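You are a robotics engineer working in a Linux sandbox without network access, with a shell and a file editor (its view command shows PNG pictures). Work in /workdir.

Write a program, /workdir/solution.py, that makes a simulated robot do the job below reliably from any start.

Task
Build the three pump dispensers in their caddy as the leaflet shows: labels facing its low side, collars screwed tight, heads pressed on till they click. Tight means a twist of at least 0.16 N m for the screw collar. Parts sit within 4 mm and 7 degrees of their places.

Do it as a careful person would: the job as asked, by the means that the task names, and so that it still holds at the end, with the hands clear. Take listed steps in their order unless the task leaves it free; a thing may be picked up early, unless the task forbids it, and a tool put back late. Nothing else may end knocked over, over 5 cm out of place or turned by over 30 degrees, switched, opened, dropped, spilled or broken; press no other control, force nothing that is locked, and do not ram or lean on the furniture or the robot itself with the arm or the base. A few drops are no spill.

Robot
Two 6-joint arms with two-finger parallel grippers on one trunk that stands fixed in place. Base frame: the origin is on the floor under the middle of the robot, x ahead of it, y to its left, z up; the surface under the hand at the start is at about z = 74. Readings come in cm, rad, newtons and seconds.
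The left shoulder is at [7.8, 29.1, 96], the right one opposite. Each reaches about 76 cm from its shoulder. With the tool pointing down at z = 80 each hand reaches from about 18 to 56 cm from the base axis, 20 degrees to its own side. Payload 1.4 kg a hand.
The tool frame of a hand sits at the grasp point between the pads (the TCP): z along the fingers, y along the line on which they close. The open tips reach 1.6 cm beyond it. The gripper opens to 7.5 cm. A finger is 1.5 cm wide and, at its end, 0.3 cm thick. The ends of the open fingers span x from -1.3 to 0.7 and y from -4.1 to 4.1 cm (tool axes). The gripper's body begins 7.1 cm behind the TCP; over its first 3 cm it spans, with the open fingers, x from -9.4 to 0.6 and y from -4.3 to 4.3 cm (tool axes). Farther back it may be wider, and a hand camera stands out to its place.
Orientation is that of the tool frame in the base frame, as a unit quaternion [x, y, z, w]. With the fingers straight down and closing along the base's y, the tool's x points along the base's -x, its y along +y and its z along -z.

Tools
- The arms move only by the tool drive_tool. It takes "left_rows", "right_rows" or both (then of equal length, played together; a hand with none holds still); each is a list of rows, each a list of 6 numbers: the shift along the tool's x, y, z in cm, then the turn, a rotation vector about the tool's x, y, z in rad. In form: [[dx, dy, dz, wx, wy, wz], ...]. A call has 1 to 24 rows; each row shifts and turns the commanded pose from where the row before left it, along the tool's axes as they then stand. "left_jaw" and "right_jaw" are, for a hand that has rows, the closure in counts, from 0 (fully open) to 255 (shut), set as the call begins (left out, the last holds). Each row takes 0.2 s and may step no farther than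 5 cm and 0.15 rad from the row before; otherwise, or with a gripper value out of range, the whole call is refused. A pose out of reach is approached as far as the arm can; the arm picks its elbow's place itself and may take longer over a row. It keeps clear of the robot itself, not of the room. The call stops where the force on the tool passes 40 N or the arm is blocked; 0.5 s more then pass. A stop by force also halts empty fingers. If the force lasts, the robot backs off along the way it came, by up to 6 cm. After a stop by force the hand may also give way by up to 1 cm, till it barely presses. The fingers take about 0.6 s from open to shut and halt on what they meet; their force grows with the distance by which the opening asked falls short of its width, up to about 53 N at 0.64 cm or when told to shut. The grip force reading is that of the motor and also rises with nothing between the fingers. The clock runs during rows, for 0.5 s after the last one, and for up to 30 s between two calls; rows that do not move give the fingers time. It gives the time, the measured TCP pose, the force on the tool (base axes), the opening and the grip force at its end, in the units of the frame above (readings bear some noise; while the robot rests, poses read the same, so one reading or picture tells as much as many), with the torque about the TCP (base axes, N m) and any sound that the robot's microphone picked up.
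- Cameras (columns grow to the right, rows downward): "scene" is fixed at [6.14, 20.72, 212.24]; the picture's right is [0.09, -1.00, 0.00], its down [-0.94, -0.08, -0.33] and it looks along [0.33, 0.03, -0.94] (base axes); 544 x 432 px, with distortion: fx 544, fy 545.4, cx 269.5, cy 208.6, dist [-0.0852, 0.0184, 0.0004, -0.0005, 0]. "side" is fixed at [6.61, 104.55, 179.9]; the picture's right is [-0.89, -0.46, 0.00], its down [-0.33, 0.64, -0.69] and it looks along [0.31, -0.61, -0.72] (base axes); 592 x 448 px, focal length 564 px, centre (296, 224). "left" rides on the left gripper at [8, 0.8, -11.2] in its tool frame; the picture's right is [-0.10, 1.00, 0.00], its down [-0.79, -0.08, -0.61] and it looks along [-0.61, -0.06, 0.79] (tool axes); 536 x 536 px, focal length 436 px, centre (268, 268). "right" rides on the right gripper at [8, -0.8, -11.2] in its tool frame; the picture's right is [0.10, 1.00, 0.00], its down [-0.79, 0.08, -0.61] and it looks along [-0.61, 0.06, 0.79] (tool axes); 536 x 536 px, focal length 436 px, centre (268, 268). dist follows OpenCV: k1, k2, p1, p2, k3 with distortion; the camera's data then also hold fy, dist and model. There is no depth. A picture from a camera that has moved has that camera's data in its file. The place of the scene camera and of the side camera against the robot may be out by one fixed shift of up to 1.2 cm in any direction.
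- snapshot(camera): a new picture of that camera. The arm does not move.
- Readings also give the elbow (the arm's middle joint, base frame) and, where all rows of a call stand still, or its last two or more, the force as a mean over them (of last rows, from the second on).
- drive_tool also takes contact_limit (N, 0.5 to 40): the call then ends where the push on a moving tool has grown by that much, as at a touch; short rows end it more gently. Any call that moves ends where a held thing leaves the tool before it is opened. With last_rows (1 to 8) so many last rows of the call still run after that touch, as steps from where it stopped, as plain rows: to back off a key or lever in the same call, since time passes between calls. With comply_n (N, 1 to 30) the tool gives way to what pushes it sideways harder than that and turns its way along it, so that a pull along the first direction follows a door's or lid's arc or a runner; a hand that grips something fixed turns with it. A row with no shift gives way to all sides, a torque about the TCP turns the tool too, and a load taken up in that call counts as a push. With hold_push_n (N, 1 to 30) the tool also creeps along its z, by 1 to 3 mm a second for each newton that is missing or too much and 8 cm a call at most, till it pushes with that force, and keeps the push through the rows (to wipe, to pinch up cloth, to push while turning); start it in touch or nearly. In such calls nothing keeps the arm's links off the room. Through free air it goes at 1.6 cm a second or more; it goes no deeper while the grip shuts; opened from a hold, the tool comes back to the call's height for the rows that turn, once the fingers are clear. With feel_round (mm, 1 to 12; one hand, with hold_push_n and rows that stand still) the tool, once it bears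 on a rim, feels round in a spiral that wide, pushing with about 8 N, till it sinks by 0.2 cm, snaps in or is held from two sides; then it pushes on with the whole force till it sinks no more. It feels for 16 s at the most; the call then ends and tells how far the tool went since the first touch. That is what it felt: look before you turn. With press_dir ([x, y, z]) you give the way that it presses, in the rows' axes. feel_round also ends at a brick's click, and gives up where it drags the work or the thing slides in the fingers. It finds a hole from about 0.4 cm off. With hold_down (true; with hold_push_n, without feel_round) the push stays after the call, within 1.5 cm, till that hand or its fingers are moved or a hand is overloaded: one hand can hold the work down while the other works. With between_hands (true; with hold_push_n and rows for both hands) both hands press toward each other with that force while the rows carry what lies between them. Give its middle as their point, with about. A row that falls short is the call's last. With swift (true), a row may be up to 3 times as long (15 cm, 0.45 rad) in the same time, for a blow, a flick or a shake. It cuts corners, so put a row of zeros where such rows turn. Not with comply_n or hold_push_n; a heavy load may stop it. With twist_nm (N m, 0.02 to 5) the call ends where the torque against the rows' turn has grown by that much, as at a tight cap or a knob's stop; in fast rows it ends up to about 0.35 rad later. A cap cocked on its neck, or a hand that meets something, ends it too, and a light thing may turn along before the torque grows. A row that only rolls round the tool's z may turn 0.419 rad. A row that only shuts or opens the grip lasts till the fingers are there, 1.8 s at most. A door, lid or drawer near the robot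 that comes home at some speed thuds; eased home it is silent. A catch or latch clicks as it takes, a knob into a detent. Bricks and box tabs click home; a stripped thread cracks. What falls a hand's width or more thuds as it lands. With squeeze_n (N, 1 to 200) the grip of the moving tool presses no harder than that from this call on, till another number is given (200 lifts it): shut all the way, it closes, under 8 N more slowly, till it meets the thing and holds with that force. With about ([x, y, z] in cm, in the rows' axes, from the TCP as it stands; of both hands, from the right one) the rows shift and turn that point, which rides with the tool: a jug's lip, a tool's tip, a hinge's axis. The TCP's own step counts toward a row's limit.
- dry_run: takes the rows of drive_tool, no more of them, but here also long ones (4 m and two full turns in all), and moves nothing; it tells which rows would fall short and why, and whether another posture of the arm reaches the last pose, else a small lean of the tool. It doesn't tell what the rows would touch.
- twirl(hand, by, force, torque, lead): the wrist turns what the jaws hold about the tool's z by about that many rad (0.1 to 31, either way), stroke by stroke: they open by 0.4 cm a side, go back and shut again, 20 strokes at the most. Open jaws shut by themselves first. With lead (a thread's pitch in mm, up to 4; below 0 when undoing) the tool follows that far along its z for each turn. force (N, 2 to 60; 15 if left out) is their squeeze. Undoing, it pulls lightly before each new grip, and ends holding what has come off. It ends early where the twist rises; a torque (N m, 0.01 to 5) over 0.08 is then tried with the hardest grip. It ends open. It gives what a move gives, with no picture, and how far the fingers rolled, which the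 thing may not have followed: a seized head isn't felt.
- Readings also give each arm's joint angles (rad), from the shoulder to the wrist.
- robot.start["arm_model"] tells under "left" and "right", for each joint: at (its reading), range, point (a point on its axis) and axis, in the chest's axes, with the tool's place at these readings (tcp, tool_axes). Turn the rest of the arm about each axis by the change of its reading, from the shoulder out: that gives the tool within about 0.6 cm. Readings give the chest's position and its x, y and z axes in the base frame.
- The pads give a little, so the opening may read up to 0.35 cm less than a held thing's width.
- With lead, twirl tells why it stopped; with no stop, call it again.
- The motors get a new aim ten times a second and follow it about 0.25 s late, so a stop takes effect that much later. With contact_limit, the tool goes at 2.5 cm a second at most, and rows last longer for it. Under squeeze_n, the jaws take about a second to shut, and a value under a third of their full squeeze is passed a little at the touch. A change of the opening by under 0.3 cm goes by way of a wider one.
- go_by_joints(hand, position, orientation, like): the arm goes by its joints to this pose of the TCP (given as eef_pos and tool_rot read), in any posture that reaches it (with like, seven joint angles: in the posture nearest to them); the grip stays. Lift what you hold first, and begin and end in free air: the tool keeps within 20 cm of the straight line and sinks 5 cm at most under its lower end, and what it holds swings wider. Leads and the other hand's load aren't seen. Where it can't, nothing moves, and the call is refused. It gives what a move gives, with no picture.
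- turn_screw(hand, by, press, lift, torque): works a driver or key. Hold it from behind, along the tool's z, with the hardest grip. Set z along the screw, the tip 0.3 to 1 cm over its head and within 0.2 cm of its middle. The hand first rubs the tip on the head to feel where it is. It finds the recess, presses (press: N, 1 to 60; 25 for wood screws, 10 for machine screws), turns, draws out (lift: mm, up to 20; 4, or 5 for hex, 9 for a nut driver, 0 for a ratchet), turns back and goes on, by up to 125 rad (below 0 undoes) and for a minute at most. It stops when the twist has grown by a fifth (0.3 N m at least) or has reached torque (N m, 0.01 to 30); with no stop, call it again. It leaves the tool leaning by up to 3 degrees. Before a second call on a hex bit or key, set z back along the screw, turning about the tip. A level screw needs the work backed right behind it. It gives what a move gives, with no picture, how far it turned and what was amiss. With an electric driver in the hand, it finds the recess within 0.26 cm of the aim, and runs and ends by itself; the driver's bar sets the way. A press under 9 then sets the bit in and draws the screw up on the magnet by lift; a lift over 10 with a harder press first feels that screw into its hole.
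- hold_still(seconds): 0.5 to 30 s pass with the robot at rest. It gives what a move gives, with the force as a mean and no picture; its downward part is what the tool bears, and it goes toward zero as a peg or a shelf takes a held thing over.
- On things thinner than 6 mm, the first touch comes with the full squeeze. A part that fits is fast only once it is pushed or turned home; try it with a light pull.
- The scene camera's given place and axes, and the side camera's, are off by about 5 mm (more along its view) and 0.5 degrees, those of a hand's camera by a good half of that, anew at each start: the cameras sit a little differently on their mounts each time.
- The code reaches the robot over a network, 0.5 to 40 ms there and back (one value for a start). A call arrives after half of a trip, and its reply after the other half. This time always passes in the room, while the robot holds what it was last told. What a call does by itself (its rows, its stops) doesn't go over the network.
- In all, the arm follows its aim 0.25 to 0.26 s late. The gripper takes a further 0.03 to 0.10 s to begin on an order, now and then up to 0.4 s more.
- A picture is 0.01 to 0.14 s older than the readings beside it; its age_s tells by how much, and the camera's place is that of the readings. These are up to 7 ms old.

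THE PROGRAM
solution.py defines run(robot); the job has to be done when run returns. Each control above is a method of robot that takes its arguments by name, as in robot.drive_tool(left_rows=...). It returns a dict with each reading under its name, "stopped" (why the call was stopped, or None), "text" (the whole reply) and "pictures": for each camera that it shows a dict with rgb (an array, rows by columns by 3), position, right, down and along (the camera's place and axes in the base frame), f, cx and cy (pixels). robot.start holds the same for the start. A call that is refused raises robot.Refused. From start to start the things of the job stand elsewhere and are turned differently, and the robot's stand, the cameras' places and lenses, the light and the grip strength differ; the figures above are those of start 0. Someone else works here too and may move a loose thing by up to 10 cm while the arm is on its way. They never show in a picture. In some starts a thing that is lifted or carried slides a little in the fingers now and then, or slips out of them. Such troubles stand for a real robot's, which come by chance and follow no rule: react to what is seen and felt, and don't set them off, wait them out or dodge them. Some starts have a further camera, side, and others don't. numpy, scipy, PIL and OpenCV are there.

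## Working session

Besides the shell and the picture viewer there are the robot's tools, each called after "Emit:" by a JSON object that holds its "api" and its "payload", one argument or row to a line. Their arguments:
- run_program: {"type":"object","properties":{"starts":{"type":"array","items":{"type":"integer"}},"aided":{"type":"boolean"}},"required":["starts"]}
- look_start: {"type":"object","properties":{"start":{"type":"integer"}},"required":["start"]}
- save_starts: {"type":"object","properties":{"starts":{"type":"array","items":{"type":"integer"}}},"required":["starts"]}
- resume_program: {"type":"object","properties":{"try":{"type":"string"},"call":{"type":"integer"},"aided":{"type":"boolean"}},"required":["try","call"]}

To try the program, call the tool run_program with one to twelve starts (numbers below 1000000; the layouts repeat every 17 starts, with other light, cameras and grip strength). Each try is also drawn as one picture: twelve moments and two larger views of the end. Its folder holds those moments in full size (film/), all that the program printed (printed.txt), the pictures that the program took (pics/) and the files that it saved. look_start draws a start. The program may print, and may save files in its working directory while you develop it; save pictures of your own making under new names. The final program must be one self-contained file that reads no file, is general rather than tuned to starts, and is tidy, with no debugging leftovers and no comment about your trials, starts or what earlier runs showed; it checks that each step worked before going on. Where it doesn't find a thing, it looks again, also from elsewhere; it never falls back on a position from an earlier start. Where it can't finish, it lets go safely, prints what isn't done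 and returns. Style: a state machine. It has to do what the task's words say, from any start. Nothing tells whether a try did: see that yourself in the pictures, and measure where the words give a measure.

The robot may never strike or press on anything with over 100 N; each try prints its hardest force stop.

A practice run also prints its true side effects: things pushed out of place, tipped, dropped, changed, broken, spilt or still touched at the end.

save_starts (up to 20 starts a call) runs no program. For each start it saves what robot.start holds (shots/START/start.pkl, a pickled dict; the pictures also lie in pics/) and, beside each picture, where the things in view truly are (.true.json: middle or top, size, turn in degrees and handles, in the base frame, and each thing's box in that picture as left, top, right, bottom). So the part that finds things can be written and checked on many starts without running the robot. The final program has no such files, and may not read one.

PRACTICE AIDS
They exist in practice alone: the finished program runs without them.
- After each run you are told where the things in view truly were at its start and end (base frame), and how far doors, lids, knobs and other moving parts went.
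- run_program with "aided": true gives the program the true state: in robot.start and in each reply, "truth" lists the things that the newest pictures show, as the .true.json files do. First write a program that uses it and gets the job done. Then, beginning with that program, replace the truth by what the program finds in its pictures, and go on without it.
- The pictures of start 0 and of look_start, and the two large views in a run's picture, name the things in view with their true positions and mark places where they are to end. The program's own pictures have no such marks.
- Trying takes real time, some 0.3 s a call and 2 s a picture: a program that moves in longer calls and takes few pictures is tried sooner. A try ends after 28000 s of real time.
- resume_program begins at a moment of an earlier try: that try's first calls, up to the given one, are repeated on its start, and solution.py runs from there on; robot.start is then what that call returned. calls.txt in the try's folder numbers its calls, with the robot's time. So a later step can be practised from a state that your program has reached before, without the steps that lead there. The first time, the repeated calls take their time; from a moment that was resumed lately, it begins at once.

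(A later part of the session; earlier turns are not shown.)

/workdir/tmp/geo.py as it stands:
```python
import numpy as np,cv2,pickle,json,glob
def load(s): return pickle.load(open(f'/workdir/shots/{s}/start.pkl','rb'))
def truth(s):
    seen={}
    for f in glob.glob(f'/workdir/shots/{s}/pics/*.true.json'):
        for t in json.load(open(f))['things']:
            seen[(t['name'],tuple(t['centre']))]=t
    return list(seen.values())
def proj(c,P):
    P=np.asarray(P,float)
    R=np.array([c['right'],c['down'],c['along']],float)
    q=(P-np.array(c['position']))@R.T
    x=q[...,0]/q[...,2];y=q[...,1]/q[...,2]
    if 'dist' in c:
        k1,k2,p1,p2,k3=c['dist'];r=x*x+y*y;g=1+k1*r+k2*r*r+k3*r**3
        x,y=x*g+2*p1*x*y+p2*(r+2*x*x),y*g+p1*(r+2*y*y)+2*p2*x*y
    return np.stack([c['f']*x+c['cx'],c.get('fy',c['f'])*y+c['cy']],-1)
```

```bash
cd /workdir && cat tmp/t_dr.py; echo ------; cat tmp/t_far2.py; echo -----; cat dev/x3.py; echo ----; cat dev/hooks.py; cat src/p1*.py
```

```text
from t_plan import *
def case(s,kind,xy):
    b=world_from_truth(s);w=b.world
    t=min(w.all(kind),key=lambda t:np.linalg.norm(t.p[:2]-xy) if t.located else 2)
    t.put(None,t.T if t.located else S.standing((*xy,74)),S.ON_TABLE*.1)
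    gone=S.COLOURS+(('seal','pump','collar') if kind!='seal' else ())+(kind,)
    for o in w.things:
        if o is not t and o.kind in gone:o.located=False
    return b,w,t
CASES=((16,'collar',(67.5,-1.6),1),(0,'collar',(73.3,-4.6),1),(14,'head',(75.67,-10.62),1),(6,'seal',(39.6,92.9),0),(15,'head',(57.28,14),0),(2,'collar',(59.4,1.4),1))
if __name__=='__main__':
  for s,kind,xy,side in CASES:
    b,w,t=case(s,kind,xy);a=b.arms[side]
    st,ways=S.drag_poses(t);room=S.Room(a,[t],False)
    q=a.tool.joints_for(st);ok=S.within_limits(q,.06);st,ways,q=st[ok],ways[ok],q[ok]
    hand=S.hand_balls(0);hand[:,3]-=S.ramp(hand[:,2],-4,-1)
    g=room.clearance(q,hand);gw=room.clearance(a.tool.joints_for(S.withdrawn(st)),hand)
    d=np.round(np.degrees(np.arctan2(ways[:,1],ways[:,0]))%360/20)*20
    print(s,t.p,'rack',w.one('rack').p,[round(S.pick_costs(x,t).min(),1) for x in b.arms])
    for v in np.unique(d):
        m=np.flatnonzero(d==v);k=m[g[m].argmax()]
        if g[k]<0: continue
        mv=[l*ways[k] for l in (5,8,12)]
        print('  dir',v,len(m),'best %.2f wd %.2f'%(g[k],gw[k]),'tilt %.0f'%np.degrees(np.arccos(-st[k,2,2])),q[k],'ends',np.array([room.clearance(a.tool.joints_for(S.shift(x)@st[k:k+1]),hand)[0] for x in mv]),'onward',np.array([min(S.grip_costs(y,t,S.shift(x)@t.T,2.5,2.4,[t]).min() for y in b.arms) for x in mv]))
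------
from t_plan import *
for s in map(int,sys.argv[1:]):
    b=world_from_truth(s);w=b.world
    for t in w.things:
        if not t.located or t.kind in('rack','leaflet','caddy'):continue
        c=[S.pick_costs(a,t).min() for a in b.arms]
        d=[np.linalg.norm((t.p-S.base_of(a.tool.sign))[:2]) for a in b.arms]
        if min(c)>2.5:
            txt=''
            if np.isinf(min(c)):
                p=S.cheapest(S.plan_drag(a,t) for a in b.arms)
                txt='drag FAIL' if not p.arm else 'drag %s %.1f q %s to %s'%(p.arm.side,p.cost,p.arm.tool.joints_for(t.T@p.grip),p.place.T[:2,3]-t.p[:2])
            print(s,t.kind,t.p[:2],'dist',np.round(d,1),'cost',np.round(c,1),txt,flush=True)
-----


# ---- experiment: ways to drag
def truth_of(t):
    c = apply(t.T, _MID.get(t.kind, (0, 0, 6.1)))
    return min([a for a in true_parts() if a[0] == t.kind], key=lambda a: norm(a[1] - c))[1:]
def note(*a):
    say('TRIAL', *a)
    with open('trials.txt', 'a') as f: f.write(repr(a) + '\n')
class X: k = 0; rng = None; info = None; push = 2.5
TIPS = np.vstack([FINGERS[s].pieces[0].points[:8] for s in (1, -1)])
def poses_for(part, how, way):
    if how[0] == 'W':
        st, ways = drag_poses(part)
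        ang = np.arccos(np.clip(ways @ way, -1, 1))
        return st[abs(ang - how[1]) < .15]
    top = apply(part.T, part.shape.middle * (1, 0, 1)); top[2] = apply(part.T, part.shape.points)[:, 2].max()
    R = tool_axes(*grid(HEADINGS[:, 0], np.radians(np.arange(8, 70, 6)), np.arange(-2., 2.1, .4)))
    pts = TIPS @ np.swapaxes(R, 1, 2); w = np.exp(-(pts[..., 2] - pts[..., 2].min(1)[:, None]) / .08)
    low = (pts * w[..., None]).sum(1) / w.sum(1)[:, None]
    return pose(R, top - way * (PARTS[part.kind].width / 2 - how[1]) - low)
def choose(self):
    X.rng = X.rng or np.random.default_rng(int(1e4 * abs(self.caddy.p[0])) % 1000); rng = X.rng
    self.overview()
    for _ in range(200):
        kind = ['collar', 'head', 'collar', 'head', 'seal'][rng.integers(5)]
        how = [('P', .4), ('W', 0), ('P', .4), ('W', .75)][X.k % 4]
        parts = [t for t in self.world.all(kind) if t.located and t.T[2, 2] > .99 and not t.doubted]
        if not parts: continue
        part = parts[rng.integers(len(parts))]; arm = self.arms[rng.integers(2)]
        way = turn(2, rng.uniform(0, 6.28))[:, 0]; move = 5 * way
        if room_round(self.world, part.middle + np.linspace(0, 1.3, 8)[:, None] * move, part).min() < part.shape.radius + 2: continue
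        if not 32 < (part.p + move)[0] < 62: continue
        st = poses_for(part, how, way)
        tilt = np.degrees(np.arccos(-st[:, 2, 2]))
        st = st[(tilt > 45) & (tilt < 63)] if rng.uniform() < .6 else st[tilt < 30]
        if not len(st): continue
        c = awkwardness(Room(arm, [part], False), [st, raised(st, 2), withdrawn(st), shift(move) @ st, shift(move / 2) @ st], 0)
        c = c + rng.uniform(0, 1, len(c))
        if c.min() > 2: continue
        T = st[c.argmin()]
        self.job = next(j for j in self.jobs if j.kind == kind)
        self.plan = Plan(c.min(), arm, part, inverse(part.T) @ T, Place(None, shift(move) @ part.T, 0.))
        X.k += 1; X.push = [2., 5.][rng.integers(2)]
        X.info = (kind, how, X.push, round(math.degrees(math.acos(-T[2, 2]))), round(float(way @ T[:3, 2]), 2), round(float(way @ T[:3, 0]), 2))
        return self.approach
    return None
Builder.choose = choose
def drag(self):
    _, arm, part, grip, place = self.plan
    tool, move = arm.tool, place.T[:3, 3] - part.p
    self.way_out = arm, withdrawn(part.T @ grip)
    for height, slack in ((1, .2),):
        arm.glide(raised(part.T @ grip, height))
        arm.settle(raised(part.T @ grip, height), PAD, spread(slack, .4, .06, .1), 3)
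        self.world.look(arm.side)
    p0 = truth_of(part)[0]; start = part.T @ grip; way = move / 5; side = np.cross(UP, way)
    arm.work([*arm.line(start, .4), tool.joints_for(start) + arm.strain(apply(start, PAD), X.push)])
    t0 = apply(tool.T, PAD); e = t0 - apply(start, PAD)
    pull = tool.joints_for(shift(np.linspace(0, 1, 12)[:, None] * move) @ start)
    arm.work(pull + arm.strain(apply(start, PAD), X.push))
    t1 = apply(tool.T, PAD)
    part.put(None, shift((t1 - t0) * (1, 1, 0)) @ part.T, ON_TABLE)
    self.world.tumbled.add(part.kind)
    self.leave(arm)
    self.world.look(arm.side)
    p1, _, tilt = truth_of(part)
    f = lambda v: np.round([v @ way, v @ side, v[2]], 2).tolist()
    note(*X.info, 'touch', f(e), 'finger', f(t1 - t0), 'part', f(p1 - p0), 'tilt', tilt)
    return self.choose
Builder.drag = drag
def stop_at(b): return b.setbacks >= 10 or _D.n > 230
----


# ================================================================ development hooks
import os, pickle, time, traceback, sys, gzip
np.set_printoptions(precision=2, suppress=True, linewidth=200)
_KIND = {'neck seal': 'seal', 'screw collar': 'collar', 'pump head': 'head', 'caddy': 'caddy', 'pump': 'pump', **{c + ' bottle': c for c in COLOURS}}
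class _D: log = None; n = 0; looks = 0; truth = None; t = 0; replies = []; t0 = time.time(); builder = None; overlays = True; prints = 0; depth = 0; events = None
def say(*a):
    print('[%d %.0fs]' % (_D.n, time.time() - _D.t0), *a, file=_D.log, flush=True)
class Proxy:
    def __init__(s, robot): s.robot = robot; s.start = robot.start; s.Refused = robot.Refused
    def __getstate__(s): return dict(start=s.start)
    def __getattr__(s, name):
        if name.startswith('__') or name == 'robot': raise AttributeError(name)
        def call(**k):
            r = getattr(s.robot, name)(**k); _D.n += 1
            _D.truth = r.get('truth', _D.truth)
            pics = {c: {**p, 'rgb': cv2.imencode('.png', p['rgb'])[1]} for c, p in (r.get('pictures') or {}).items()}
            pickle.dump((name, k, {**r, 'pictures': pics}), _D.rec); _D.rec.flush()
            if name != 'snapshot':
                odd = [l for l in r['text'].split('\n') if not l.startswith(('left', 'right', 't:', 'chest', 'truth', 'stops so far', 'heard: none'))]
                if odd or r['stopped']: say('TEXT', r['stopped'], odd)
            return r
        return call
def true_parts():
    out = []
    for t in _D.truth or []:
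        if t['name'] in _KIND: out.append((_KIND[t['name']], np.array(t['centre'], float), t.get('yaw', 0), t.get('tilt', 0)))
    return out
_MID = {'seal': (0, 0, .64), 'pump': (0, 0, -3.6), 'caddy': (0, 0, 3.1), 'collar': (0, 0, 1.1), 'head': (0, -1.55, 1.1)}
def versus(t):
    c = apply(t.T, _MID.get(t.kind, (0, 0, 6.1))); o = [a for a in true_parts() if a[0] == t.kind]
    if not o: return '%s %s' % (t.kind, c)
    k, p, yaw, tilt = min(o, key=lambda a: norm(a[1] - c))
    return '%s true %s yaw %s tilt %s err %s dyaw %.1f lean %.1f' % (t.kind, p, yaw, tilt, c - p, math.degrees(wrap(yaw_of(t.T) - math.radians(yaw), t.shape.period or 1e-9)), math.degrees(lean_of(t.T)))
def overlay(world, name, pic):
    kept = dict(world.table_colours); st = Study(world, name, pic); world.table_colours = kept; im = pic['rgb'][:, :, ::-1].copy(); v = st.view
    for s in st.sight([t for t in world.things if t.located]):
        u = v.project(apply(s.thing.T, s.points)); e, c = st.photo.edges(s.thing.shape.colour, u, s.normals, 2.5)
        for a, ee, cc in zip(np.round(u).astype(int), e, c):
            if 0 <= a[1] < im.shape[0] and 0 <= a[0] < im.shape[1]: im[a[1], a[0]] = (0, 255, 0) if cc > .3 and abs(ee) < 1.5 else (0, 0, 255)
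    return im
_look = World.look
def look(self, name, picture=None, *a, **k):
    picture = picture or self.robot.snapshot(camera=name)['pictures'][name]
    t0 = time.process_time(); st = _look(self, name, picture, *a, **k); q = st.qualities
    say('look', name, '%.1fs' % (time.process_time() - t0), ' '.join('%s%.2f' % (t.kind[:3], v) for t, v in q.items() if name in SIDES or v < .5), *['MISS ' + t.kind for t in st.missing], *['v%s%.1f' % (t.kind[:3], t.votes) for t in q if t.kind in AMBIGUITIES and t.votes < 4 and name in SIDES])
    b = _D.builder
    if b and b.plan and b.plan.part and _D.truth and name in SIDES and b.job and b.state.__name__ not in ('choose', 'search'):
        say('     ', versus(b.plan.part), 'Q%.2f/%.2f' % (q.get(b.plan.part, -1), st.shares.get(b.plan.part, -1)), held(b.plan.part))
        if b.plan.place.anchor and b.state.__name__ not in ('approach', 'grasp'): say('     ', versus(b.plan.place.anchor))
    if _D.overlays:
        im = overlay(self, name, picture); cv2.putText(im, '%d %s' % (_D.n, b.state.__name__ if b else ''), (4, 16), 0, .55, (255, 0, 255), 2)
        cv2.imwrite('o%04d_%s.jpg' % (_D.n, name), im, [cv2.IMWRITE_JPEG_QUALITY, 92])
    return st
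def held(t):
    if not isinstance(t.parent, Tool): return ''
    e = t.belief.x[t.cells]; return 'inhand %s %s' % (e[:3], np.degrees(e[3:]).round(1))
World.look = look
_stand = World.stand
def stand(self, thing, T):
    was = thing.p if thing.located else None; _stand(self, thing, T)
    if _D.n > 0: say('  STAND from', was, versus(thing))
World.stand = stand
_print = print
def print(*a, **k):
    if 'file' not in k:
        if sys.exc_info()[0] not in (None, Setback): say(traceback.format_exc())
        say('PRINT', *a); a = ('[%d]' % _D.n, *a)
        b = _D.builder
        if b and b.plan and b.plan.part and _D.truth: say('     ', versus(b.plan.part))
        _D.prints += 1
        if not str(a[1]).startswith(('Not done', 'All three', 'Trace')): return
        a = (str(a)[:150], 'setbacks', _D.prints - 1)
    _print(*a, **k)
_settle = Arm.settle
def settle(self, goal, point, slack, *a, **k):
    n = _D.n; e = _settle(self, goal, point, slack, *a, **k)
    say('  settle %d calls err %.2f' % (_D.n - n, e), apply(self.tool.T, point) - apply(goal, point)); return e
Arm.settle = settle
_jaws = Arm.jaws
def jaws(self, *a, **k):
    r = _jaws(self, *a, **k); say('  jaws', a, self.tool.opening, self.reply[self.side + '_grip_force']); return r
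Arm.jaws = jaws
def status(arm, tag=''):
    r = arm.reply; b = _D.builder
    say('  st', tag, 'F', r.get(arm.side + '_mean force', r[arm.side + '_force']), 'M', r[arm.side + '_moment'], 'lag', np.round(1e3 * (arm.aim - arm.tool.q)).astype(int), 'open', arm.tool.opening, 'off %.2f %.2f' % b.offset() if b.plan and b.plan.part else '', 'turned %.2f' % b.job.turned if b.job and b.job.turned else '')
_work = Arm.work
def work(self, path, *a, **k):
    r = _work(self, path, *a, **k); status(self); return r
Arm.work = work
def checkpoint(b):
    with gzip.open('c%04d_%s.pkl' % (_D.n, b.state.__name__), 'wb', 1) as f:
        start = b.world.robot.start
        b.world.robot.start = {**start, 'pictures': {c: {**p, 'rgb': np.zeros_like(p['rgb'])} for c, p in start['pictures'].items()}}
        pickle.dump(b, f); b.world.robot.start = start
class _U(pickle.Unpickler):
    def find_class(s, m, n): return globals()[n] if n in globals() and not m.startswith(('numpy', 'builtins', 'scipy')) else super().find_class(m, n)
def restore(path, robot):
    b = _U(gzip.open(path)).load(); b.world.robot.robot = robot; b.world.robot.Refused = robot.Refused
    _D.n = int(os.path.basename(path)[1:5]); return b
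def _register():
    import types
    if __name__ not in sys.modules or getattr(sys.modules[__name__], 'Builder', None) is not Builder:
        m = types.ModuleType(__name__); m.__dict__.update(globals()); sys.modules[__name__] = m
def traced(b):
    name = b.state.__name__
    if name == 'screw': return
    if name in ('choose', 'approach', 'align', 'recover', 'take_collar', 'thread', 'work_in', 'press', 'drag', 'square', 'verify'):
        try: checkpoint(b)
        except Exception as e: say('no checkpoint', repr(e))
    say('==', name, b.job or '', *((b.plan.arm.side, 'cost %.2f tilt %.0f' % (b.plan.cost, math.degrees(math.atan2(math.hypot(*b.plan.grip[:2, 2]), -b.plan.grip[2, 2])) * np.sign(-b.plan.grip[2, 0] or 1)), b.plan.part.p, '' if b.plan.place.anchor else 'RELAY %s' % b.plan.place.T[:3, 3]) if name == 'approach' else ()), (b.strokes.arm.side, np.round(b.strokes[2:], 2)) if name == 'square' else '')
def _ident(t): return None if t is None else t.side if isinstance(t, Tool) else _D.builder.world.things.index(t)
def _record(cls, name, make):
    f = getattr(cls, name)
    def g(self, *a, **k):
        if _D.depth == 0 and (_D.builder or name == 'update'):
            pickle.dump((_D.n, _D.builder.state.__name__ if _D.builder else 'init', name, *make(self, *a, **k)), _D.events); _D.events.flush()
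        _D.depth += 1
        try: return f(self, *a, **k)
        finally: _D.depth -= 1
    setattr(cls, name, g)
_record(Tool, 'update', lambda s, q, lag, o: (s.side, q, lag, o))
_record(World, 'look', lambda s, name, picture=None, seek=False: (name, picture is not None, seek))
_record(World, 'lose', lambda s, t: (_ident(t),))
_record(World, 'take', lambda s, t, tool, grip: (_ident(t), tool.side, grip))
_record(Thing, 'loosen', lambda s, d: (_ident(s), d))
_record(Thing, 'attach', lambda s, p, d: (_ident(s), _ident(p), d))
_record(Thing, 'put', lambda s, p, T, d: (_ident(s), _ident(p), T, d, s.T, None))
RESUME = None
LIMIT = 14
def stop_at(b): return b.setbacks >= LIMIT or _D.n > 1500
def resumed(b): pass
def run(robot):
    _register(); _D.log = open('log.txt', 'w'); _D.rec = open('rec.pkl', 'wb'); _D.events = open('events.pkl', 'wb'); _D.truth = robot.start.get('truth'); _D.t0 = time.time()
    pickle.dump(dict(robot.start), _D.rec)
    try:
        b = _D.builder = restore(RESUME, robot) if RESUME else Builder(Proxy(robot))
        resumed(b)
        while b.state and not stop_at(b):
            traced(b)
            b.step()
        b.report()
    except Exception:
        say(traceback.format_exc()); print(traceback.format_exc()[-400:])
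    try: checkpoint(b)
    except Exception: pass
    say('END cpu %.0f' % time.process_time())
"""Builds three pump dispensers in their caddy.

One filter keeps the poses of the parts, the cameras and the errors of both arms, and every
picture refines it by fitting the known outlines of the parts. A state machine fetches the parts
in the leaflet's order, lines each one up by sight, seats it by feel and checks the result.

Lengths are in cm, angles in rad, forces in N and torques in N m.
"""
import itertools
import math
from typing import NamedTuple

import cv2
import numpy as np
from scipy.spatial import ConvexHull
from scipy.spatial.transform import Rotation

# ---------------------------------------------------------------------------------- geometry

TABLE = 74.0
EYE = np.eye(3)
UP = EYE[2]
norm = np.linalg.norm


class Setback(Exception):
    """A step did not work as planned."""


class Slip(Setback):
    """A part has left the hand that held it."""


def ramp(x, zero, one):
    return np.clip((x - zero) / (one - zero), 0, 1)


def wrap(angle, period=2 * math.pi):
    return (angle + period / 2) % period - period / 2


def cross_matrix(v):
    return np.array([[0, -v[2], v[1]], [v[2], 0, -v[0]], [-v[1], v[0], 0]])


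def rotation(vector):
    return cv2.Rodrigues(np.array(vector, float))[0]


def rotvec(R):
    return Rotation.from_matrix(R).as_rotvec()


def turn(axis, angle):
    """Rotation about the x, y or z axis (0, 1, 2), for one angle or an array of them."""
    c, s = np.cos(angle), np.sin(angle)
    i, j = (axis + 1) % 3, (axis + 2) % 3
    R = np.zeros(np.shape(angle) + (3, 3))
    R[..., axis, axis] = 1
    R[..., i, i], R[..., i, j], R[..., j, i], R[..., j, j] = c, -s, s, c
    return R


def pose(R=EYE, p=(0, 0, 0)):
    """Homogeneous matrix, or an array of them."""
    T = np.zeros(max(R.shape[:-2], np.shape(p)[:-1], key=len) + (4, 4))
    T[..., :3, :3], T[..., :3, 3], T[..., 3, 3] = R, p, 1
    return T


def shift(p):
    return pose(EYE, p)


def standing(p, yaw=0.):
    return pose(turn(2, yaw), p)


def inverse(T):
    R = np.swapaxes(T[..., :3, :3], -1, -2)
    return pose(R, -(R @ T[..., :3, 3:])[..., 0])


def apply(T, points):
    return np.asarray(points) @ T[:3, :3].T + T[:3, 3]


def yaw_of(T):
    return math.atan2(T[1, 0] - T[0, 1], T[0, 0] + T[1, 1])


def lean_of(T):
    return math.acos(min(1., T[2, 2]))


def blend(A, B, share):
    """The pose that lies a share of the straight way from A to B."""
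    R = A[:3, :3] @ rotation(share * rotvec(A[:3, :3].T @ B[:3, :3]))
    return pose(R, A[:3, 3] + share * (B[:3, 3] - A[:3, 3]))


def gap(A, B):
    """Distance and angle between two poses."""
    cosine = (np.sum(A[:3, :3] * B[:3, :3]) - 1) / 2
    return norm(A[:3, 3] - B[:3, 3]), math.acos(max(-1., min(1., cosine)))


def tool_axes(heading, tilt, roll=0.):
    """Fingers that lean by tilt from straight down toward heading, rolled about themselves."""
    return turn(2, heading) @ turn(1, math.pi - tilt) @ turn(2, roll)


def grid(*axes):
    return [a.ravel() for a in np.meshgrid(*axes, indexing='ij')]


# -------------------------------------------------------------------------------- kinematics

SIDES = {'left': -1, 'right': 1}
SHOULDER, UPPER_ARM, FOREARM, ELBOW_OFFSET, WRIST = 2., 26.4, 24.5, 6., 7.4
HAND = np.array([4.4, 0, 16.65])
PAD, FLANK = np.array([0, 0, .9]), np.array([0, .47, .65])
LOWEST = np.array([-2.583, -1.535, .035, -1.535, .035, -2.059])
HIGHEST = np.array([3.019, 2.059, 3.054, 1.535, 3.106, 2.059])
STIFFNESS = np.array([80., 80, 80, 10, 10, 10])
FRICTION = np.array([6, 17, 16, 15, 12, 10]) * 1e-3


def base_of(sign):
    return np.array([6., -30 * sign, 96])


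def links(sign, q):
    """Axes and origins of the six links, and the TCP, for joint angles of shape (..., 6)."""
    q = np.moveaxis(q, -1, 0)
    R = [turn(2, sign * q[0])]
    R += [R[0] @ turn(1, pitch) for pitch in np.cumsum(q[1:4], axis=0)]
    R.append(R[3] @ turn(0, sign * (q[4] - math.pi / 2)))
    R.append(R[4] @ turn(2, sign * q[5]))
    steps = ((SHOULDER, 0, 0), (0, 0, UPPER_ARM), (-ELBOW_OFFSET, 0, FOREARM), (0, 0, WRIST),
             (0, 0, 0), HAND)
    p = [base_of(sign) + 0 * R[0][..., 0]]
    for axes, step in zip(R, steps):
        p.append(p[-1] + axes @ np.array(step, float))
    return R, p


def forward(sign, q):
    R, p = links(sign, q)
    return pose(R[5], p[6])


def backward(sign, T):
    """Joint angles for tool poses of shape (..., 4, 4); NaN where the arm is too short."""
    x, y, z = np.moveaxis(T[..., :3, 3] - T[..., :3, :3] @ HAND - base_of(sign), -1, 0)
    heading = np.arctan2(y, x)
    R = turn(2, -heading) @ T[..., :3, :3]
    pitch = np.arctan2(R[..., 0, 2], R[..., 2, 2]) % (2 * math.pi)
    R = turn(1, -pitch) @ R
    swing = np.arctan2(-R[..., 1, 2], R[..., 2, 2])
    R = turn(0, -swing) @ R
    out, up = np.hypot(x, y) - SHOULDER - WRIST * np.sin(pitch), z - WRIST * np.cos(pitch)
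    lower = math.hypot(FOREARM, ELBOW_OFFSET)
    cosine = (out ** 2 + up ** 2 - UPPER_ARM ** 2 - lower ** 2) / (2 * UPPER_ARM * lower)
    bend = np.arccos(np.where(abs(cosine) <= 1, cosine, np.nan))
    lift = np.arctan2(out, up) - np.arctan2(lower * np.sin(bend), UPPER_ARM + lower * cosine)
    elbow = bend + math.atan2(ELBOW_OFFSET, FOREARM)
    return np.stack([sign * heading, lift, elbow, pitch - lift - elbow, sign * swing + math.pi / 2,
                     sign * np.arctan2(R[..., 1, 0], R[..., 0, 0])], -1)


def joint_axes(sign, R):
    return np.array([sign * UP, R[1][:, 1], R[2][:, 1], R[3][:, 1], sign * R[4][:, 0],
                     sign * R[5][:, 2]])


def weight_torques(sign, q):
    """Torque of the arm's own weight about each joint."""
    R, p = links(sign, q)
    middles = np.array([p[0], (p[1] + p[2]) / 2, (p[2] + p[3]) / 2, (p[3] + p[4]) / 2,
                        p[4] + 2 * R[5][:, 2], p[4] + R[5] @ [.5, 0, 7.5]])
    weights = np.array([0, 1.3, 1., .45, .4, .6]) * .0981
    levers = np.array([weights[j:] @ (middles[j:] - p[j]) for j in range(6)])
    return np.sum(np.cross(UP, levers) * joint_axes(sign, R), 1)
```

```bash
cd /workdir && cat tmp/t_plan.py; cat src/p2*.py; export OMP_NUM_THREADS=1 OPENBLAS_NUM_THREADS=1; cd tmp; cat lib.py; python t_dr.py
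```

```text
from lib import *
from geo import load,truth
def world_from_truth(s):
    st=load(s);b=S.Builder(types.SimpleNamespace(start=st));w=b.world
    for n in ('scene','side'):
        if n in st['pictures']: w.look(n,st['pictures'][n],seek=True)
    for t in w.things:
        if t.kind not in('rack','leaflet','pump'):t.located=False
    pumps=[p for k,p,yaw in true_poses(truth(s)) if k=='pump']
    if len(pumps)==3:
        for t in w.all('pump'):t.located=False
        w.stand(w.one('rack'),S.standing((*np.mean(pumps,0)[:2],74),np.pi/2))
    for k,p,yaw in true_poses(truth(s)):
        if k=='pump':continue
        t=next((t for t in w.all(k) if not t.located),None)
        if t:t.put(None,S.standing((p[0],p[1],74),yaw),S.ON_TABLE*.1);w.footprints.append(p[:2])
    return b
def tilt(g): return math.degrees(math.atan2(-g[2,0],-g[2,2]))
if __name__=='__main__':
  for s in map(int,sys.argv[1:]):
    b=world_from_truth(s);w=b.world;o=[];t0=time.time()
    for job in b.jobs:
        b.job=job;txt=job.kind[:2]
        for _ in range(4):
            parts=b.loose_parts()
            if not parts:txt+=' none';break
            p=b.best_plan(parts)
            if not p.arm:txt+=' FAIL %s'%parts[0].p;break
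            txt+=' %s%s%.1f/%.0f'%('' if p.place.anchor else 'drag' if p.place.entry==0 else 'relay',p.arm.side[0].upper(),p.cost,tilt(p.grip))
            p.part.put(p.place.anchor,p.place.local,S.ON_TABLE*.1)
            if p.place.anchor:
                p.part.fitted=True
                if job.kind=='collar':
                    k=min((S.plan_strokes(a,p.part) for a in b.arms),key=lambda k:k.cost);txt+=' [%s %.0f %.1f]'%(k.arm.side[0],np.degrees(k.tilt),k.first-k.last)
                break
        o.append(txt)
    print(s,'%.0fs'%(time.time()-t0),' | '.join(o),flush=True)
# ------------------------------------------------------------------------------------ shapes

def ring(z, half, corner=None):
    """A circle, or a square with round corners, at height z."""
    a = (np.arange(40) + .5) * math.pi / 20
    corner = half if corner is None else corner
    around = np.c_[np.cos(a), np.sin(a)]
    return np.c_[(half - corner) * np.sign(around) + corner * around, np.full(40, float(z))]


def loft(*rings):
    return np.vstack([ring(*r) for r in rings])


def box(x0, x1, y0, y1, z0, z1):
    return np.array(list(itertools.product((x0, x1), (y0, y1), (z0, z1))), float)


def prism(half, profile):
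    """A profile in y and z, drawn out along x."""
    return np.array([(x, y, z) for x in (-half, half) for y, z in profile], float)


class Piece:
    """A convex solid."""

    def __init__(self, points):
        self.points = points
        self.planes = np.unique(np.round(ConvexHull(points).equations, 5), axis=0)
        self.middle = (points.min(0) + points.max(0)) / 2
        self.half = np.ptp(points, axis=0) / 2
        self.radius = norm(points - self.middle, axis=1).max()
        spare = norm(self.half[:2]) - norm((points - self.middle)[:, :2], axis=1).max()
        self.corner = min(spare / (math.sqrt(2) - 1), *self.half[:2])

    def hit(self, origin, rays, grow=0.):
        """Multiple of each ray at which it enters the solid, or infinity."""
        entry = np.full(len(rays), np.inf)
        to = self.middle - origin
        miss = to @ to - (rays @ to) ** 2 / np.einsum('ij,ij->i', rays, rays)
        near = np.flatnonzero(miss < (self.radius + grow) ** 2)
        if len(near):
            rate = rays[near] @ self.planes[:, :3].T + 1e-12
            cut = (grow - self.planes[:, :3] @ origin - self.planes[:, 3]) / rate
            first = np.where(rate < 0, cut, -np.inf).max(1)
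            last = np.where(rate > 0, cut, np.inf).min(1)
            entry[near] = np.where((first < last) & (last > 0), first, np.inf)
        return entry

    def distance(self, points):
        """Distance of points from the solid's bounding box, with its upright edges rounded."""
        d = abs(points - self.middle) - self.half
        x, y, z = d[:, 0] + self.corner, d[:, 1] + self.corner, d[:, 2]
        side = np.hypot(np.maximum(x, 0), np.maximum(y, 0)) + np.minimum(np.maximum(x, y), 0)
        side -= self.corner
        return np.hypot(np.maximum(side, 0), np.maximum(z, 0)) + np.minimum(np.maximum(side, z), 0)


class Shape:
    """Convex pieces of one colour. The outline repeats after a turn by period (0: it is round).

    falls holds the ways in which it may lie on the table: (turn about its axis, lean) in degrees.
    """

    def __init__(self, colour, solids, period=0., falls=(), blocks=None):
        self.colour, self.period = colour, period
        self.pieces = [Piece(s) for s in solids]
        self.blocks = self.pieces if blocks is None else [Piece(b) for b in blocks]
        self.points = np.vstack(solids)
        self.middle = (self.points.min(0) + self.points.max(0)) / 2
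        self.radius = norm(self.points - self.middle, axis=1).max()
        self.area = sum(ConvexHull(solid).area for solid in solids) / 4
        self.bottom, self.height = self.points[:, 2].min(), self.points[:, 2].max()
        self.falls = [turn(1, math.radians(lean)) @ turn(2, math.radians(spin))
                      for spin, lean in falls]

    def resting(self, spot, yaw=0., fall=EYE):
        """Its pose on the table with its middle over a spot."""
        R = turn(2, yaw) @ fall
        return pose(R, (*(spot[:2] - (R @ self.middle)[:2]), TABLE - (self.points @ R[2]).min()))


def finger_shape(side):
    sections = ((1.44, .55, 1.46, -.22, .01, .26), (1.34, .56, 1.42, -.56, .01, .3),
                (-1.28, .57, .02, -1.85, .01, .755), (-5.62, .6, -4.22, -5.64, .27, 2.54),
                (-7., .6, -7., -9., .27, 2.8))
    rings = [np.array([(x0, inner, z0), (x0, outer, z0), (x1, inner, z1), (x1, inner + .25, z1)])
             * (1, side, 1) for z0, x0, z1, x1, inner, outer in sections]
    return Shape('dark', [np.vstack(rings[:3]), np.vstack(rings[2:4]), np.vstack(rings[3:])])


COLOURS = ('green', 'brown', 'blue')
POCKETS = (-8., 0., 8.)
RACK_HOLES = (-6., 0., 6.)
CADDY_FLOOR, BOTTLE_TOP, RACK_TOP, PUMP_TIP = 1.2, 12.2, 12., -11.2
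BOTTLE = [loft((0, 2.4, 1.), (.15, 2.55, 1.15), (9.2, 2.55, 1.15), (9.55, 2.39, 1.1), (10.4, 1.1)),
          loft((10.3, 1.21), (12.08, 1.24), (12.16, 1.17))]
SHAPES = {
    **{colour: Shape(colour, BOTTLE, math.pi / 2, [(0, 90)]) for colour in COLOURS},
    'seal': Shape('orange', [loft((0, .91), (.8, .91)), loft((.8, 1.22), (1.2, 1.22), (1.26, 1.15))],
                  falls=[(0, 69), (0, 180)]),
    'pump': Shape('white', [loft((PUMP_TIP, .2), (PUMP_TIP + .08, .255), (-4.1, .255)),
                            loft((-4.2, .26), (-3, .6), (0, .6)), loft((0, 1.2), (.2, 1.2)),
                            loft((.1, .755), (1.87, .755), (1.98, .66)),
                            loft((1.9, .35), (3.9, .35), (3.97, .3))], falls=[(0, 85)]),
    'collar': Shape('dark', [loft((0, 1.59), (2.07, 1.59), (2.2, 1.46))], falls=[(0, 90)]),
    'head': Shape('dark', [loft((0, 1.08), (.95, 1.08)),
                           loft((.9, 1.08), (1.73, 1.245), (2., 1.245), (2.1, 1.17)),
                           box(-.35, .35, -3.7, -1, 1.4, 1.92),
                           prism(.35, ((-3.6, 1.4), (-3.7, 1.92), (-4.34, 1.4), (-4.1, 1.3)))],
                  2 * math.pi, [(0, 180), (11, 84), (169, 84)]),
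    'caddy': Shape('wood', [box(-11.7, 11.7, -3.53, 2.9, 0, 3.92),
                            prism(11.7, ((2.7, 0), (3.53, 0), (3.53, 6.15), (2.95, 6.15),
                                         (2.7, 5.85)))], 2 * math.pi),
    'rack': Shape('rack', [box(-10, 10, -1.98, 1.98, 10.75, 11.97),
                           box(-10, -8.8, -1.98, 1.98, 0, 10.85), box(8.8, 10, -1.98, 1.98, 0, 10.85),
                           box(-10, 10, -3.42, 3.42, 0, .38)], math.pi),
    'leaflet': Shape('paper', [prism(21.2, ((0, 0), (15.3, 26), (15.6, 26), (.4, 0)))], 2 * math.pi,
                     blocks=[box(-22, 22, 2.5 * k - .5, 20, 0, 4.33 * (k + 1)) for k in range(6)]),
}
FINGERS = {side: finger_shape(side) for side in (1, -1)}
PALM = Shape('dark', [box(-9.4, .6, -4.8, 4.8, -10, -6.7), loft((-21, 3), (-9, 3)) - (4.4, 0, 0)])
LENS = Shape('dark', [box(6.9, 11.2, -2.5, 2.5, -14, -10), box(-2, 8, -1.3, 1.3, -14, -10.5)])
TRUNK = Shape('dark', [box(-7.5, 16.7, -42.5, 42.5, 81, 89.5), loft((89, 4.5), (160, 4.5))])


import sys,glob,types,pickle,json,cv2,numpy as np,math,time
sys.path[:0]=['/workdir/tmp']
np.set_printoptions(precision=2,suppress=True,linewidth=200)
def module():
    src=''.join(open(f).read() for f in sorted(glob.glob('/workdir/src/p*.py')))
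    open('/workdir/tmp/sol_mod.py','w').write(src)
    import sol_mod;return sol_mod
S=module()
KIND={'neck seal':'seal','screw collar':'collar','pump head':'head','caddy':'caddy','pump':'pump',**{c+' bottle':c for c in('green','brown','blue')}}
def true_poses(T):
    out=[]
    for t in T:
        if t['name'] not in KIND: continue
        k=KIND[t['name']];yaw=math.radians(t['yaw']);sh=S.SHAPES[k];p=np.array(t['centre'],float)-S.turn(2,yaw)@(0,-1.55 if k=='head' else 0,0)
        p[2]-={'seal':.64,'pump':-3.6,'caddy':3.1,'collar':1.1,'head':1.1}.get(k,6.1);out.append((k,p,yaw))
    return out
def compare(world,T):
    o=[];TP=true_poses(T)
    for t in world.things:
        if t.kind in('rack','leaflet'):
            o.append('%s %s'%(t.kind,'%.0f,%.0f,%.0f'%(*t.p[:2],math.degrees(S.yaw_of(t.T))) if t.located else '--'));continue
        if not t.located:o.append(t.kind+' --');continue
        k,p,yaw=min([a for a in TP if a[0]==t.kind],key=lambda a:np.linalg.norm(a[1]-t.p))
        o.append('%s%s %.1f%s'%(t.kind[:4],'?'*int(t.doubted),np.linalg.norm(p-t.p),'/%.0f'%math.degrees(S.wrap(S.yaw_of(t.T)-yaw,t.shape.period)) if t.shape.period else ''))
    return ' | '.join(o)
def overlay(world,name,pic,k=1.5):
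    st=S.Study(world,name,pic);im=cv2.resize(pic['rgb'][:,:,::-1].copy(),None,fx=k,fy=k,interpolation=cv2.INTER_CUBIC);v=st.view
    tool=st.camera.parent
    for s in st.sight([t for t in world.things if t.located]+(list(tool.fingers.values()) if tool else [])):
        u=v.project(S.apply(s.thing.T,s.points));e,c=st.photo.edges(s.thing.shape.colour,u,s.normals,2.5)
        for a,ee,cc in zip(u,e,c): cv2.circle(im,tuple(np.round((a+.5)*k-.5).astype(int).tolist()),1,(0,255,0) if cc>.3 and abs(ee)<1.2 else (0,0,255),-1 if k>1.6 else 0)
    return im
16 [67.5 -1.6 74. ] rack [55.  2. 74.] [np.float64(inf), np.float64(inf)]
  dir 120.0 41 best 1.28 wd -0.18 tilt 48 [ 0.41  1.38  0.65  0.28  1.48 -0.47] ends [-2.33 -2.35 -1.76] onward [inf inf inf]
  dir 140.0 54 best 2.33 wd 0.55 tilt 48 [ 0.4   1.41  0.59  0.33  1.35 -0.8 ] ends [-1.26 -1.84 -2.23] onward [inf inf inf]
  dir 160.0 72 best 2.55 wd 1.64 tilt 48 [ 0.37  1.54  0.31  0.52  1.2  -0.95] ends [-1.62 -1.84 -2.23] onward [inf inf inf]
  dir 180.0 87 best 1.93 wd 1.08 tilt 40 [0.33 1.46 0.55 0.45 1.44 1.85] ends [-1.23 -1.97 -2.2 ] onward [inf inf inf]
  dir 200.0 75 best 1.05 wd -1.77 tilt 52 [ 0.36  1.37  0.75  0.24  1.05 -1.66] ends [-2.83 -2.06 -2.12] onward [inf inf inf]
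  dir 220.0 81 best 1.18 wd -1.24 tilt 52 [ 0.33  1.54  0.38  0.54  0.91 -1.85] ends [-1.88 -2.15 -1.61] onward [inf inf inf]
  dir 240.0 83 best 0.79 wd -2.29 tilt 64 [ 0.35  1.32  1.12 -0.4   1.41  1.33] ends [-1.19 -0.23  0.25] onward [ inf 1.13 0.79]
  dir 260.0 62 best 0.52 wd -1.84 tilt 60 [ 0.36  1.29  1.07 -0.26  1.43  1.12] ends [-1.5  -0.95  0.91] onward [ inf 0.88 0.26]
  dir 280.0 48 best 0.66 wd -2.19 tilt 60 [ 0.38  1.27  1.08 -0.25  1.44  0.93] ends [-2.15 -2.22  1.12] onward [ inf 0.84 0.46]
  dir 300.0 34 best 0.08 wd -0.94 tilt 52 [0.42 1.3  0.86 0.08 1.49 0.34] ends [-1.91  0.84  0.16] onward [2.52 2.93  inf]
0 [73.3 -4.6 74. ] rack [55. -3. 74.] [np.float64(inf), np.float64(inf)]
  dir 120.0 17 best 0.69 wd -0.16 tilt 60 [ 0.42  1.6   0.36  0.15  1.78 -0.67] ends [-0.17 -6.   -6.  ] onward [inf inf  1.]
  dir 140.0 22 best 1.02 wd 2.05 tilt 60 [ 0.36  1.5   0.6   0.    1.43 -1.08] ends [ 0.26 -2.25 -3.38] onward [inf inf inf]
  dir 160.0 27 best 1.19 wd 2.90 tilt 60 [ 0.32  1.53  0.52  0.07  1.24 -1.19] ends [ 0.44 -2.31 -3.38] onward [inf inf inf]
  dir 180.0 17 best 1.07 wd 1.65 tilt 56 [ 0.39  1.59  0.4   0.18  1.46 -1.47] ends [-0.84 -2.73 -2.38] onward [inf inf inf]
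  dir 200.0 16 best 1.26 wd 0.69 tilt 56 [0.38 1.6  0.38 0.22 1.88 1.62] ends [ 0.2  -2.44 -3.34] onward [inf inf inf]
  dir 220.0 17 best 1.09 wd -0.77 tilt 56 [0.34 1.59 0.41 0.17 1.7  1.5 ] ends [-0.14 -0.99 -1.97] onward [inf inf inf]
  dir 240.0 27 best 1.23 wd -1.49 tilt 60 [0.41 1.54 0.49 0.1  1.92 1.22] ends [ 1.22  0.75 -1.71] onward [ inf 0.64 0.28]
  dir 260.0 22 best 1.04 wd -1.03 tilt 60 [0.37 1.5  0.6  0.01 1.74 1.1 ] ends [ 1.58  1.13 -1.54] onward [ inf 1.53 0.46]
  dir 280.0 18 best 1.31 wd -1.08 tilt 60 [0.29 1.63 0.33 0.15 1.37 0.89] ends [ 1.45 -1.02 -0.29] onward [inf inf inf]
14 [ 75.67 -10.62  74.  ] rack [55. -8. 74.] [np.float64(inf), np.float64(inf)]
  dir 120.0 18 best 0.92 wd 2.86 tilt 60 [ 0.33  1.62  0.35  0.13  1.71 -0.92] ends [ 0.97  0.72 -0.98] onward [inf inf inf]
  dir 140.0 19 best 0.98 wd 3.89 tilt 60 [ 0.26  1.52  0.55  0.04  1.34 -1.13] ends [ 0.93 -0.2  -3.28] onward [inf inf inf]
  dir 160.0 25 best 1.35 wd 4.75 tilt 60 [ 0.22  1.62  0.33  0.19  1.16 -1.25] ends [ 1.14 -0.3  -3.28] onward [inf inf inf]
  dir 180.0 15 best 1.03 wd 3.48 tilt 56 [ 0.28  1.58  0.43  0.17  1.37 -1.53] ends [ 1.1  -1.76 -2.63] onward [ inf 1.01  inf]
  dir 200.0 17 best 1.06 wd 2.70 tilt 56 [0.27 1.58 0.43 0.18 1.79 1.55] ends [ 1.06 -0.59 -2.17] onward [ inf 0.93 1.33]
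  dir 220.0 18 best 0.61 wd 2.80 tilt 60 [0.32 1.57 0.46 0.12 1.99 1.47] ends [ 0.61 -0.27 -1.66] onward [ inf 0.52 0.41]
  dir 240.0 24 best 1.01 wd 0.91 tilt 60 [0.29 1.53 0.54 0.05 1.82 1.15] ends [1.04 1.6  0.07] onward [ inf 1.29 0.5 ]
  dir 260.0 20 best 1.05 wd 0.04 tilt 60 [0.21 1.6  0.4  0.1  1.45 0.93] ends [ 1.83  0.93 -0.28] onward [inf inf inf]
  dir 280.0 16 best 0.72 wd 1.01 tilt 64 [0.18 1.65 0.34 0.06 1.26 0.84] ends [-6. -6. -6.] onward [inf inf inf]
6 [39.6 92.9 74. ] rack [50. 17. 74.] [np.float64(inf), np.float64(inf)]
  dir 160.0 21 best 1.02 wd 4.52 tilt 60 [-1.17  1.57  0.48  0.07  1.32  0.84] ends [1.02 1.02 1.02] onward [inf inf inf]
  dir 180.0 30 best 1.86 wd 5.36 tilt 60 [-1.18  1.61  0.42  0.09  1.31  1.03] ends [1.86 1.86 1.86] onward [ inf 1.91 0.46]
  dir 200.0 40 best 1.87 wd 5.61 tilt 56 [-1.13  1.51  0.61  0.14  1.08 -1.98] ends [ 1.87  1.87 -6.  ] onward [1.12 0.33 0.16]
  dir 220.0 28 best 1.87 wd 5.61 tilt 56 [-1.09  1.46  0.73  0.02  1.25 -1.84] ends [1.87 1.87 1.87] onward [0.71 0.24 0.16]
  dir 240.0 30 best 1.87 wd 5.61 tilt 56 [-1.17  1.56  0.54  0.07  1.48  1.52] ends [1.87 1.87 1.87] onward [0.47 0.16 0.16]
  dir 260.0 25 best 1.87 wd 5.61 tilt 56 [-1.13  1.48  0.7  -0.01  1.66  1.64] ends [1.87 1.87 1.87] onward [0.51 0.16 0.16]
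  dir 280.0 40 best 1.87 wd 5.61 tilt 56 [-1.05  1.48  0.68  0.07  2.01  1.9 ] ends [1.87 1.87 1.87] onward [0.94 0.33 0.16]
  dir 300.0 31 best 1.86 wd 5.36 tilt 60 [-1.    1.55  0.56 -0.    1.77 -1.1 ] ends [1.86 1.86 1.86] onward [ inf 1.09 0.34]
  dir 320.0 22 best 1.42 wd 4.68 tilt 64 [-0.96  1.65  0.4   0.02  1.96 -1.01] ends [1.42 1.42 1.42] onward [inf inf inf]
15 [57.28 14.   74.  ] rack [50.  7. 74.] [np.float64(inf), np.float64(inf)]
  dir 0.0 15 best 0.21 wd -6.00 tilt 36 [ 0.18  1.43  0.37  1.33  0.94 -1.16] ends [-6. -6. -6.] onward [0.38  inf  inf]
  dir 20.0 53 best 1.37 wd 2.68 tilt 56 [ 0.08  1.36  0.69  0.99  0.6  -0.64] ends [-6. -6. -6.] onward [0.34  inf  inf]
  dir 40.0 82 best 1.34 wd -6.00 tilt 40 [ 0.14  1.51  0.28  1.23  0.88 -0.38] ends [-6. -6. -6.] onward [0.34 0.31  inf]
  dir 60.0 107 best 1.93 wd 2.91 tilt 40 [0.13 1.28 0.78 0.84 0.91 0.02] ends [ 0. -6. -6.] onward [0.36 0.3   inf]
  dir 80.0 139 best 1.65 wd 2.65 tilt 56 [0.06 1.14 1.26 0.21 0.71 0.49] ends [-0.62 -0.82 -1.89] onward [0.37 0.35  inf]
  dir 100.0 169 best 1.19 wd 2.67 tilt 52 [0.07 1.14 1.21 0.31 0.77 0.46] ends [-0.   -0.52 -1.82] onward [0.55 0.36  inf]
  dir 120.0 229 best 1.02 wd -0.11 tilt 64 [0.02 1.2  1.28 0.02 0.58 0.76] ends [-2.16 -2.28 -2.28] onward [ inf 0.89 0.29]
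  dir 140.0 362 best 0.74 wd 3.33 tilt 20 [0.16 1.38 0.51 1.07 1.27 0.96] ends [0.95 1.55 1.89] onward [ inf 1.14 0.51]
  dir 160.0 442 best 1.30 wd 3.01 tilt 8 [0.21 1.28 0.66 1.07 1.53 1.49] ends [-1.72 -1.73 -1.45] onward [ inf  inf 0.51]
  dir 180.0 395 best 1.03 wd 2.84 tilt 8 [0.21 1.21 0.8  0.99 1.55 1.66] ends [-2.03 -2.15 -2.46] onward [ inf  inf 0.78]
  dir 200.0 242 best 0.78 wd 2.56 tilt 12 [ 0.34  1.32  0.56  1.05  1.57 -0.81] ends [-2.26 -2.29 -2.38] onward [ inf  inf 0.64]
  dir 220.0 180 best 0.92 wd 2.60 tilt 12 [ 0.34  1.37  0.47  1.1   1.6  -0.64] ends [-1.74 -2.26 -2.38] onward [ inf  inf 0.73]
  dir 240.0 146 best 0.22 wd 2.25 tilt 16 [ 0.32  1.23  0.74  0.9   1.66 -0.29] ends [-1.61 -1.68 -2.46] onward [inf inf inf]
2 [59.4  1.4 74. ] rack [ 55. -18.  74.] [np.float64(2.3), np.float64(inf)]
  dir 100.0 49 best 0.75 wd 3.11 tilt 36 [0.59 1.33 0.62 0.65 1.9  0.1 ] ends [-6. -6. -6.] onward [inf inf inf]
  dir 120.0 71 best 1.29 wd 3.64 tilt 32 [ 0.56  1.43  0.4   0.79  1.76 -0.07] ends [-6. -6. -6.] onward [inf inf inf]
  dir 140.0 93 best 0.65 wd 3.24 tilt 36 [ 0.6   1.32  0.66  0.58  1.81 -0.45] ends [-1.31 -0.46 -0.87] onward [inf inf inf]
  dir 180.0 170 best 1.63 wd -0.70 tilt 44 [ 0.41  1.46  0.39  0.8   0.95 -1.22] ends [-2.16 -1.19 -1.26] onward [inf inf inf]
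  dir 200.0 205 best 1.46 wd -0.38 tilt 40 [ 0.44  1.36  0.58  0.74  1.01 -1.62] ends [-2.33 -2.33 -0.46] onward [ inf  inf 0.36]
  dir 220.0 210 best 1.14 wd 1.78 tilt 28 [0.49 1.4  0.48 0.78 1.63 1.33] ends [-1.51 -2.2  -2.2 ] onward [ inf  inf 1.99]
  dir 240.0 171 best 1.07 wd 3.69 tilt 32 [0.56 1.39 0.49 0.78 1.85 1.29] ends [-2.09 -2.09 -1.61] onward [inf inf inf]
  dir 260.0 118 best 1.25 wd 3.45 tilt 32 [0.54 1.36 0.56 0.68 1.66 0.76] ends [-0.68 -1.88 -1.95] onward [inf inf inf]
  dir 280.0 93 best 1.55 wd 2.86 tilt 32 [0.51 1.39 0.49 0.71 1.46 0.44] ends [-0.85 -1.32 -1.32] onward [inf inf inf]
  dir 300.0 72 best 1.54 wd 0.74 tilt 36 [0.45 1.45 0.4  0.75 1.23 0.3 ] ends [-6. -6. -6.] onward [inf inf inf]
  dir 320.0 51 best 0.49 wd -0.72 tilt 44 [0.44 1.2  0.96 0.31 1.16 0.14] ends [-1.93 -1.44 -6.  ] onward [inf inf inf]
```

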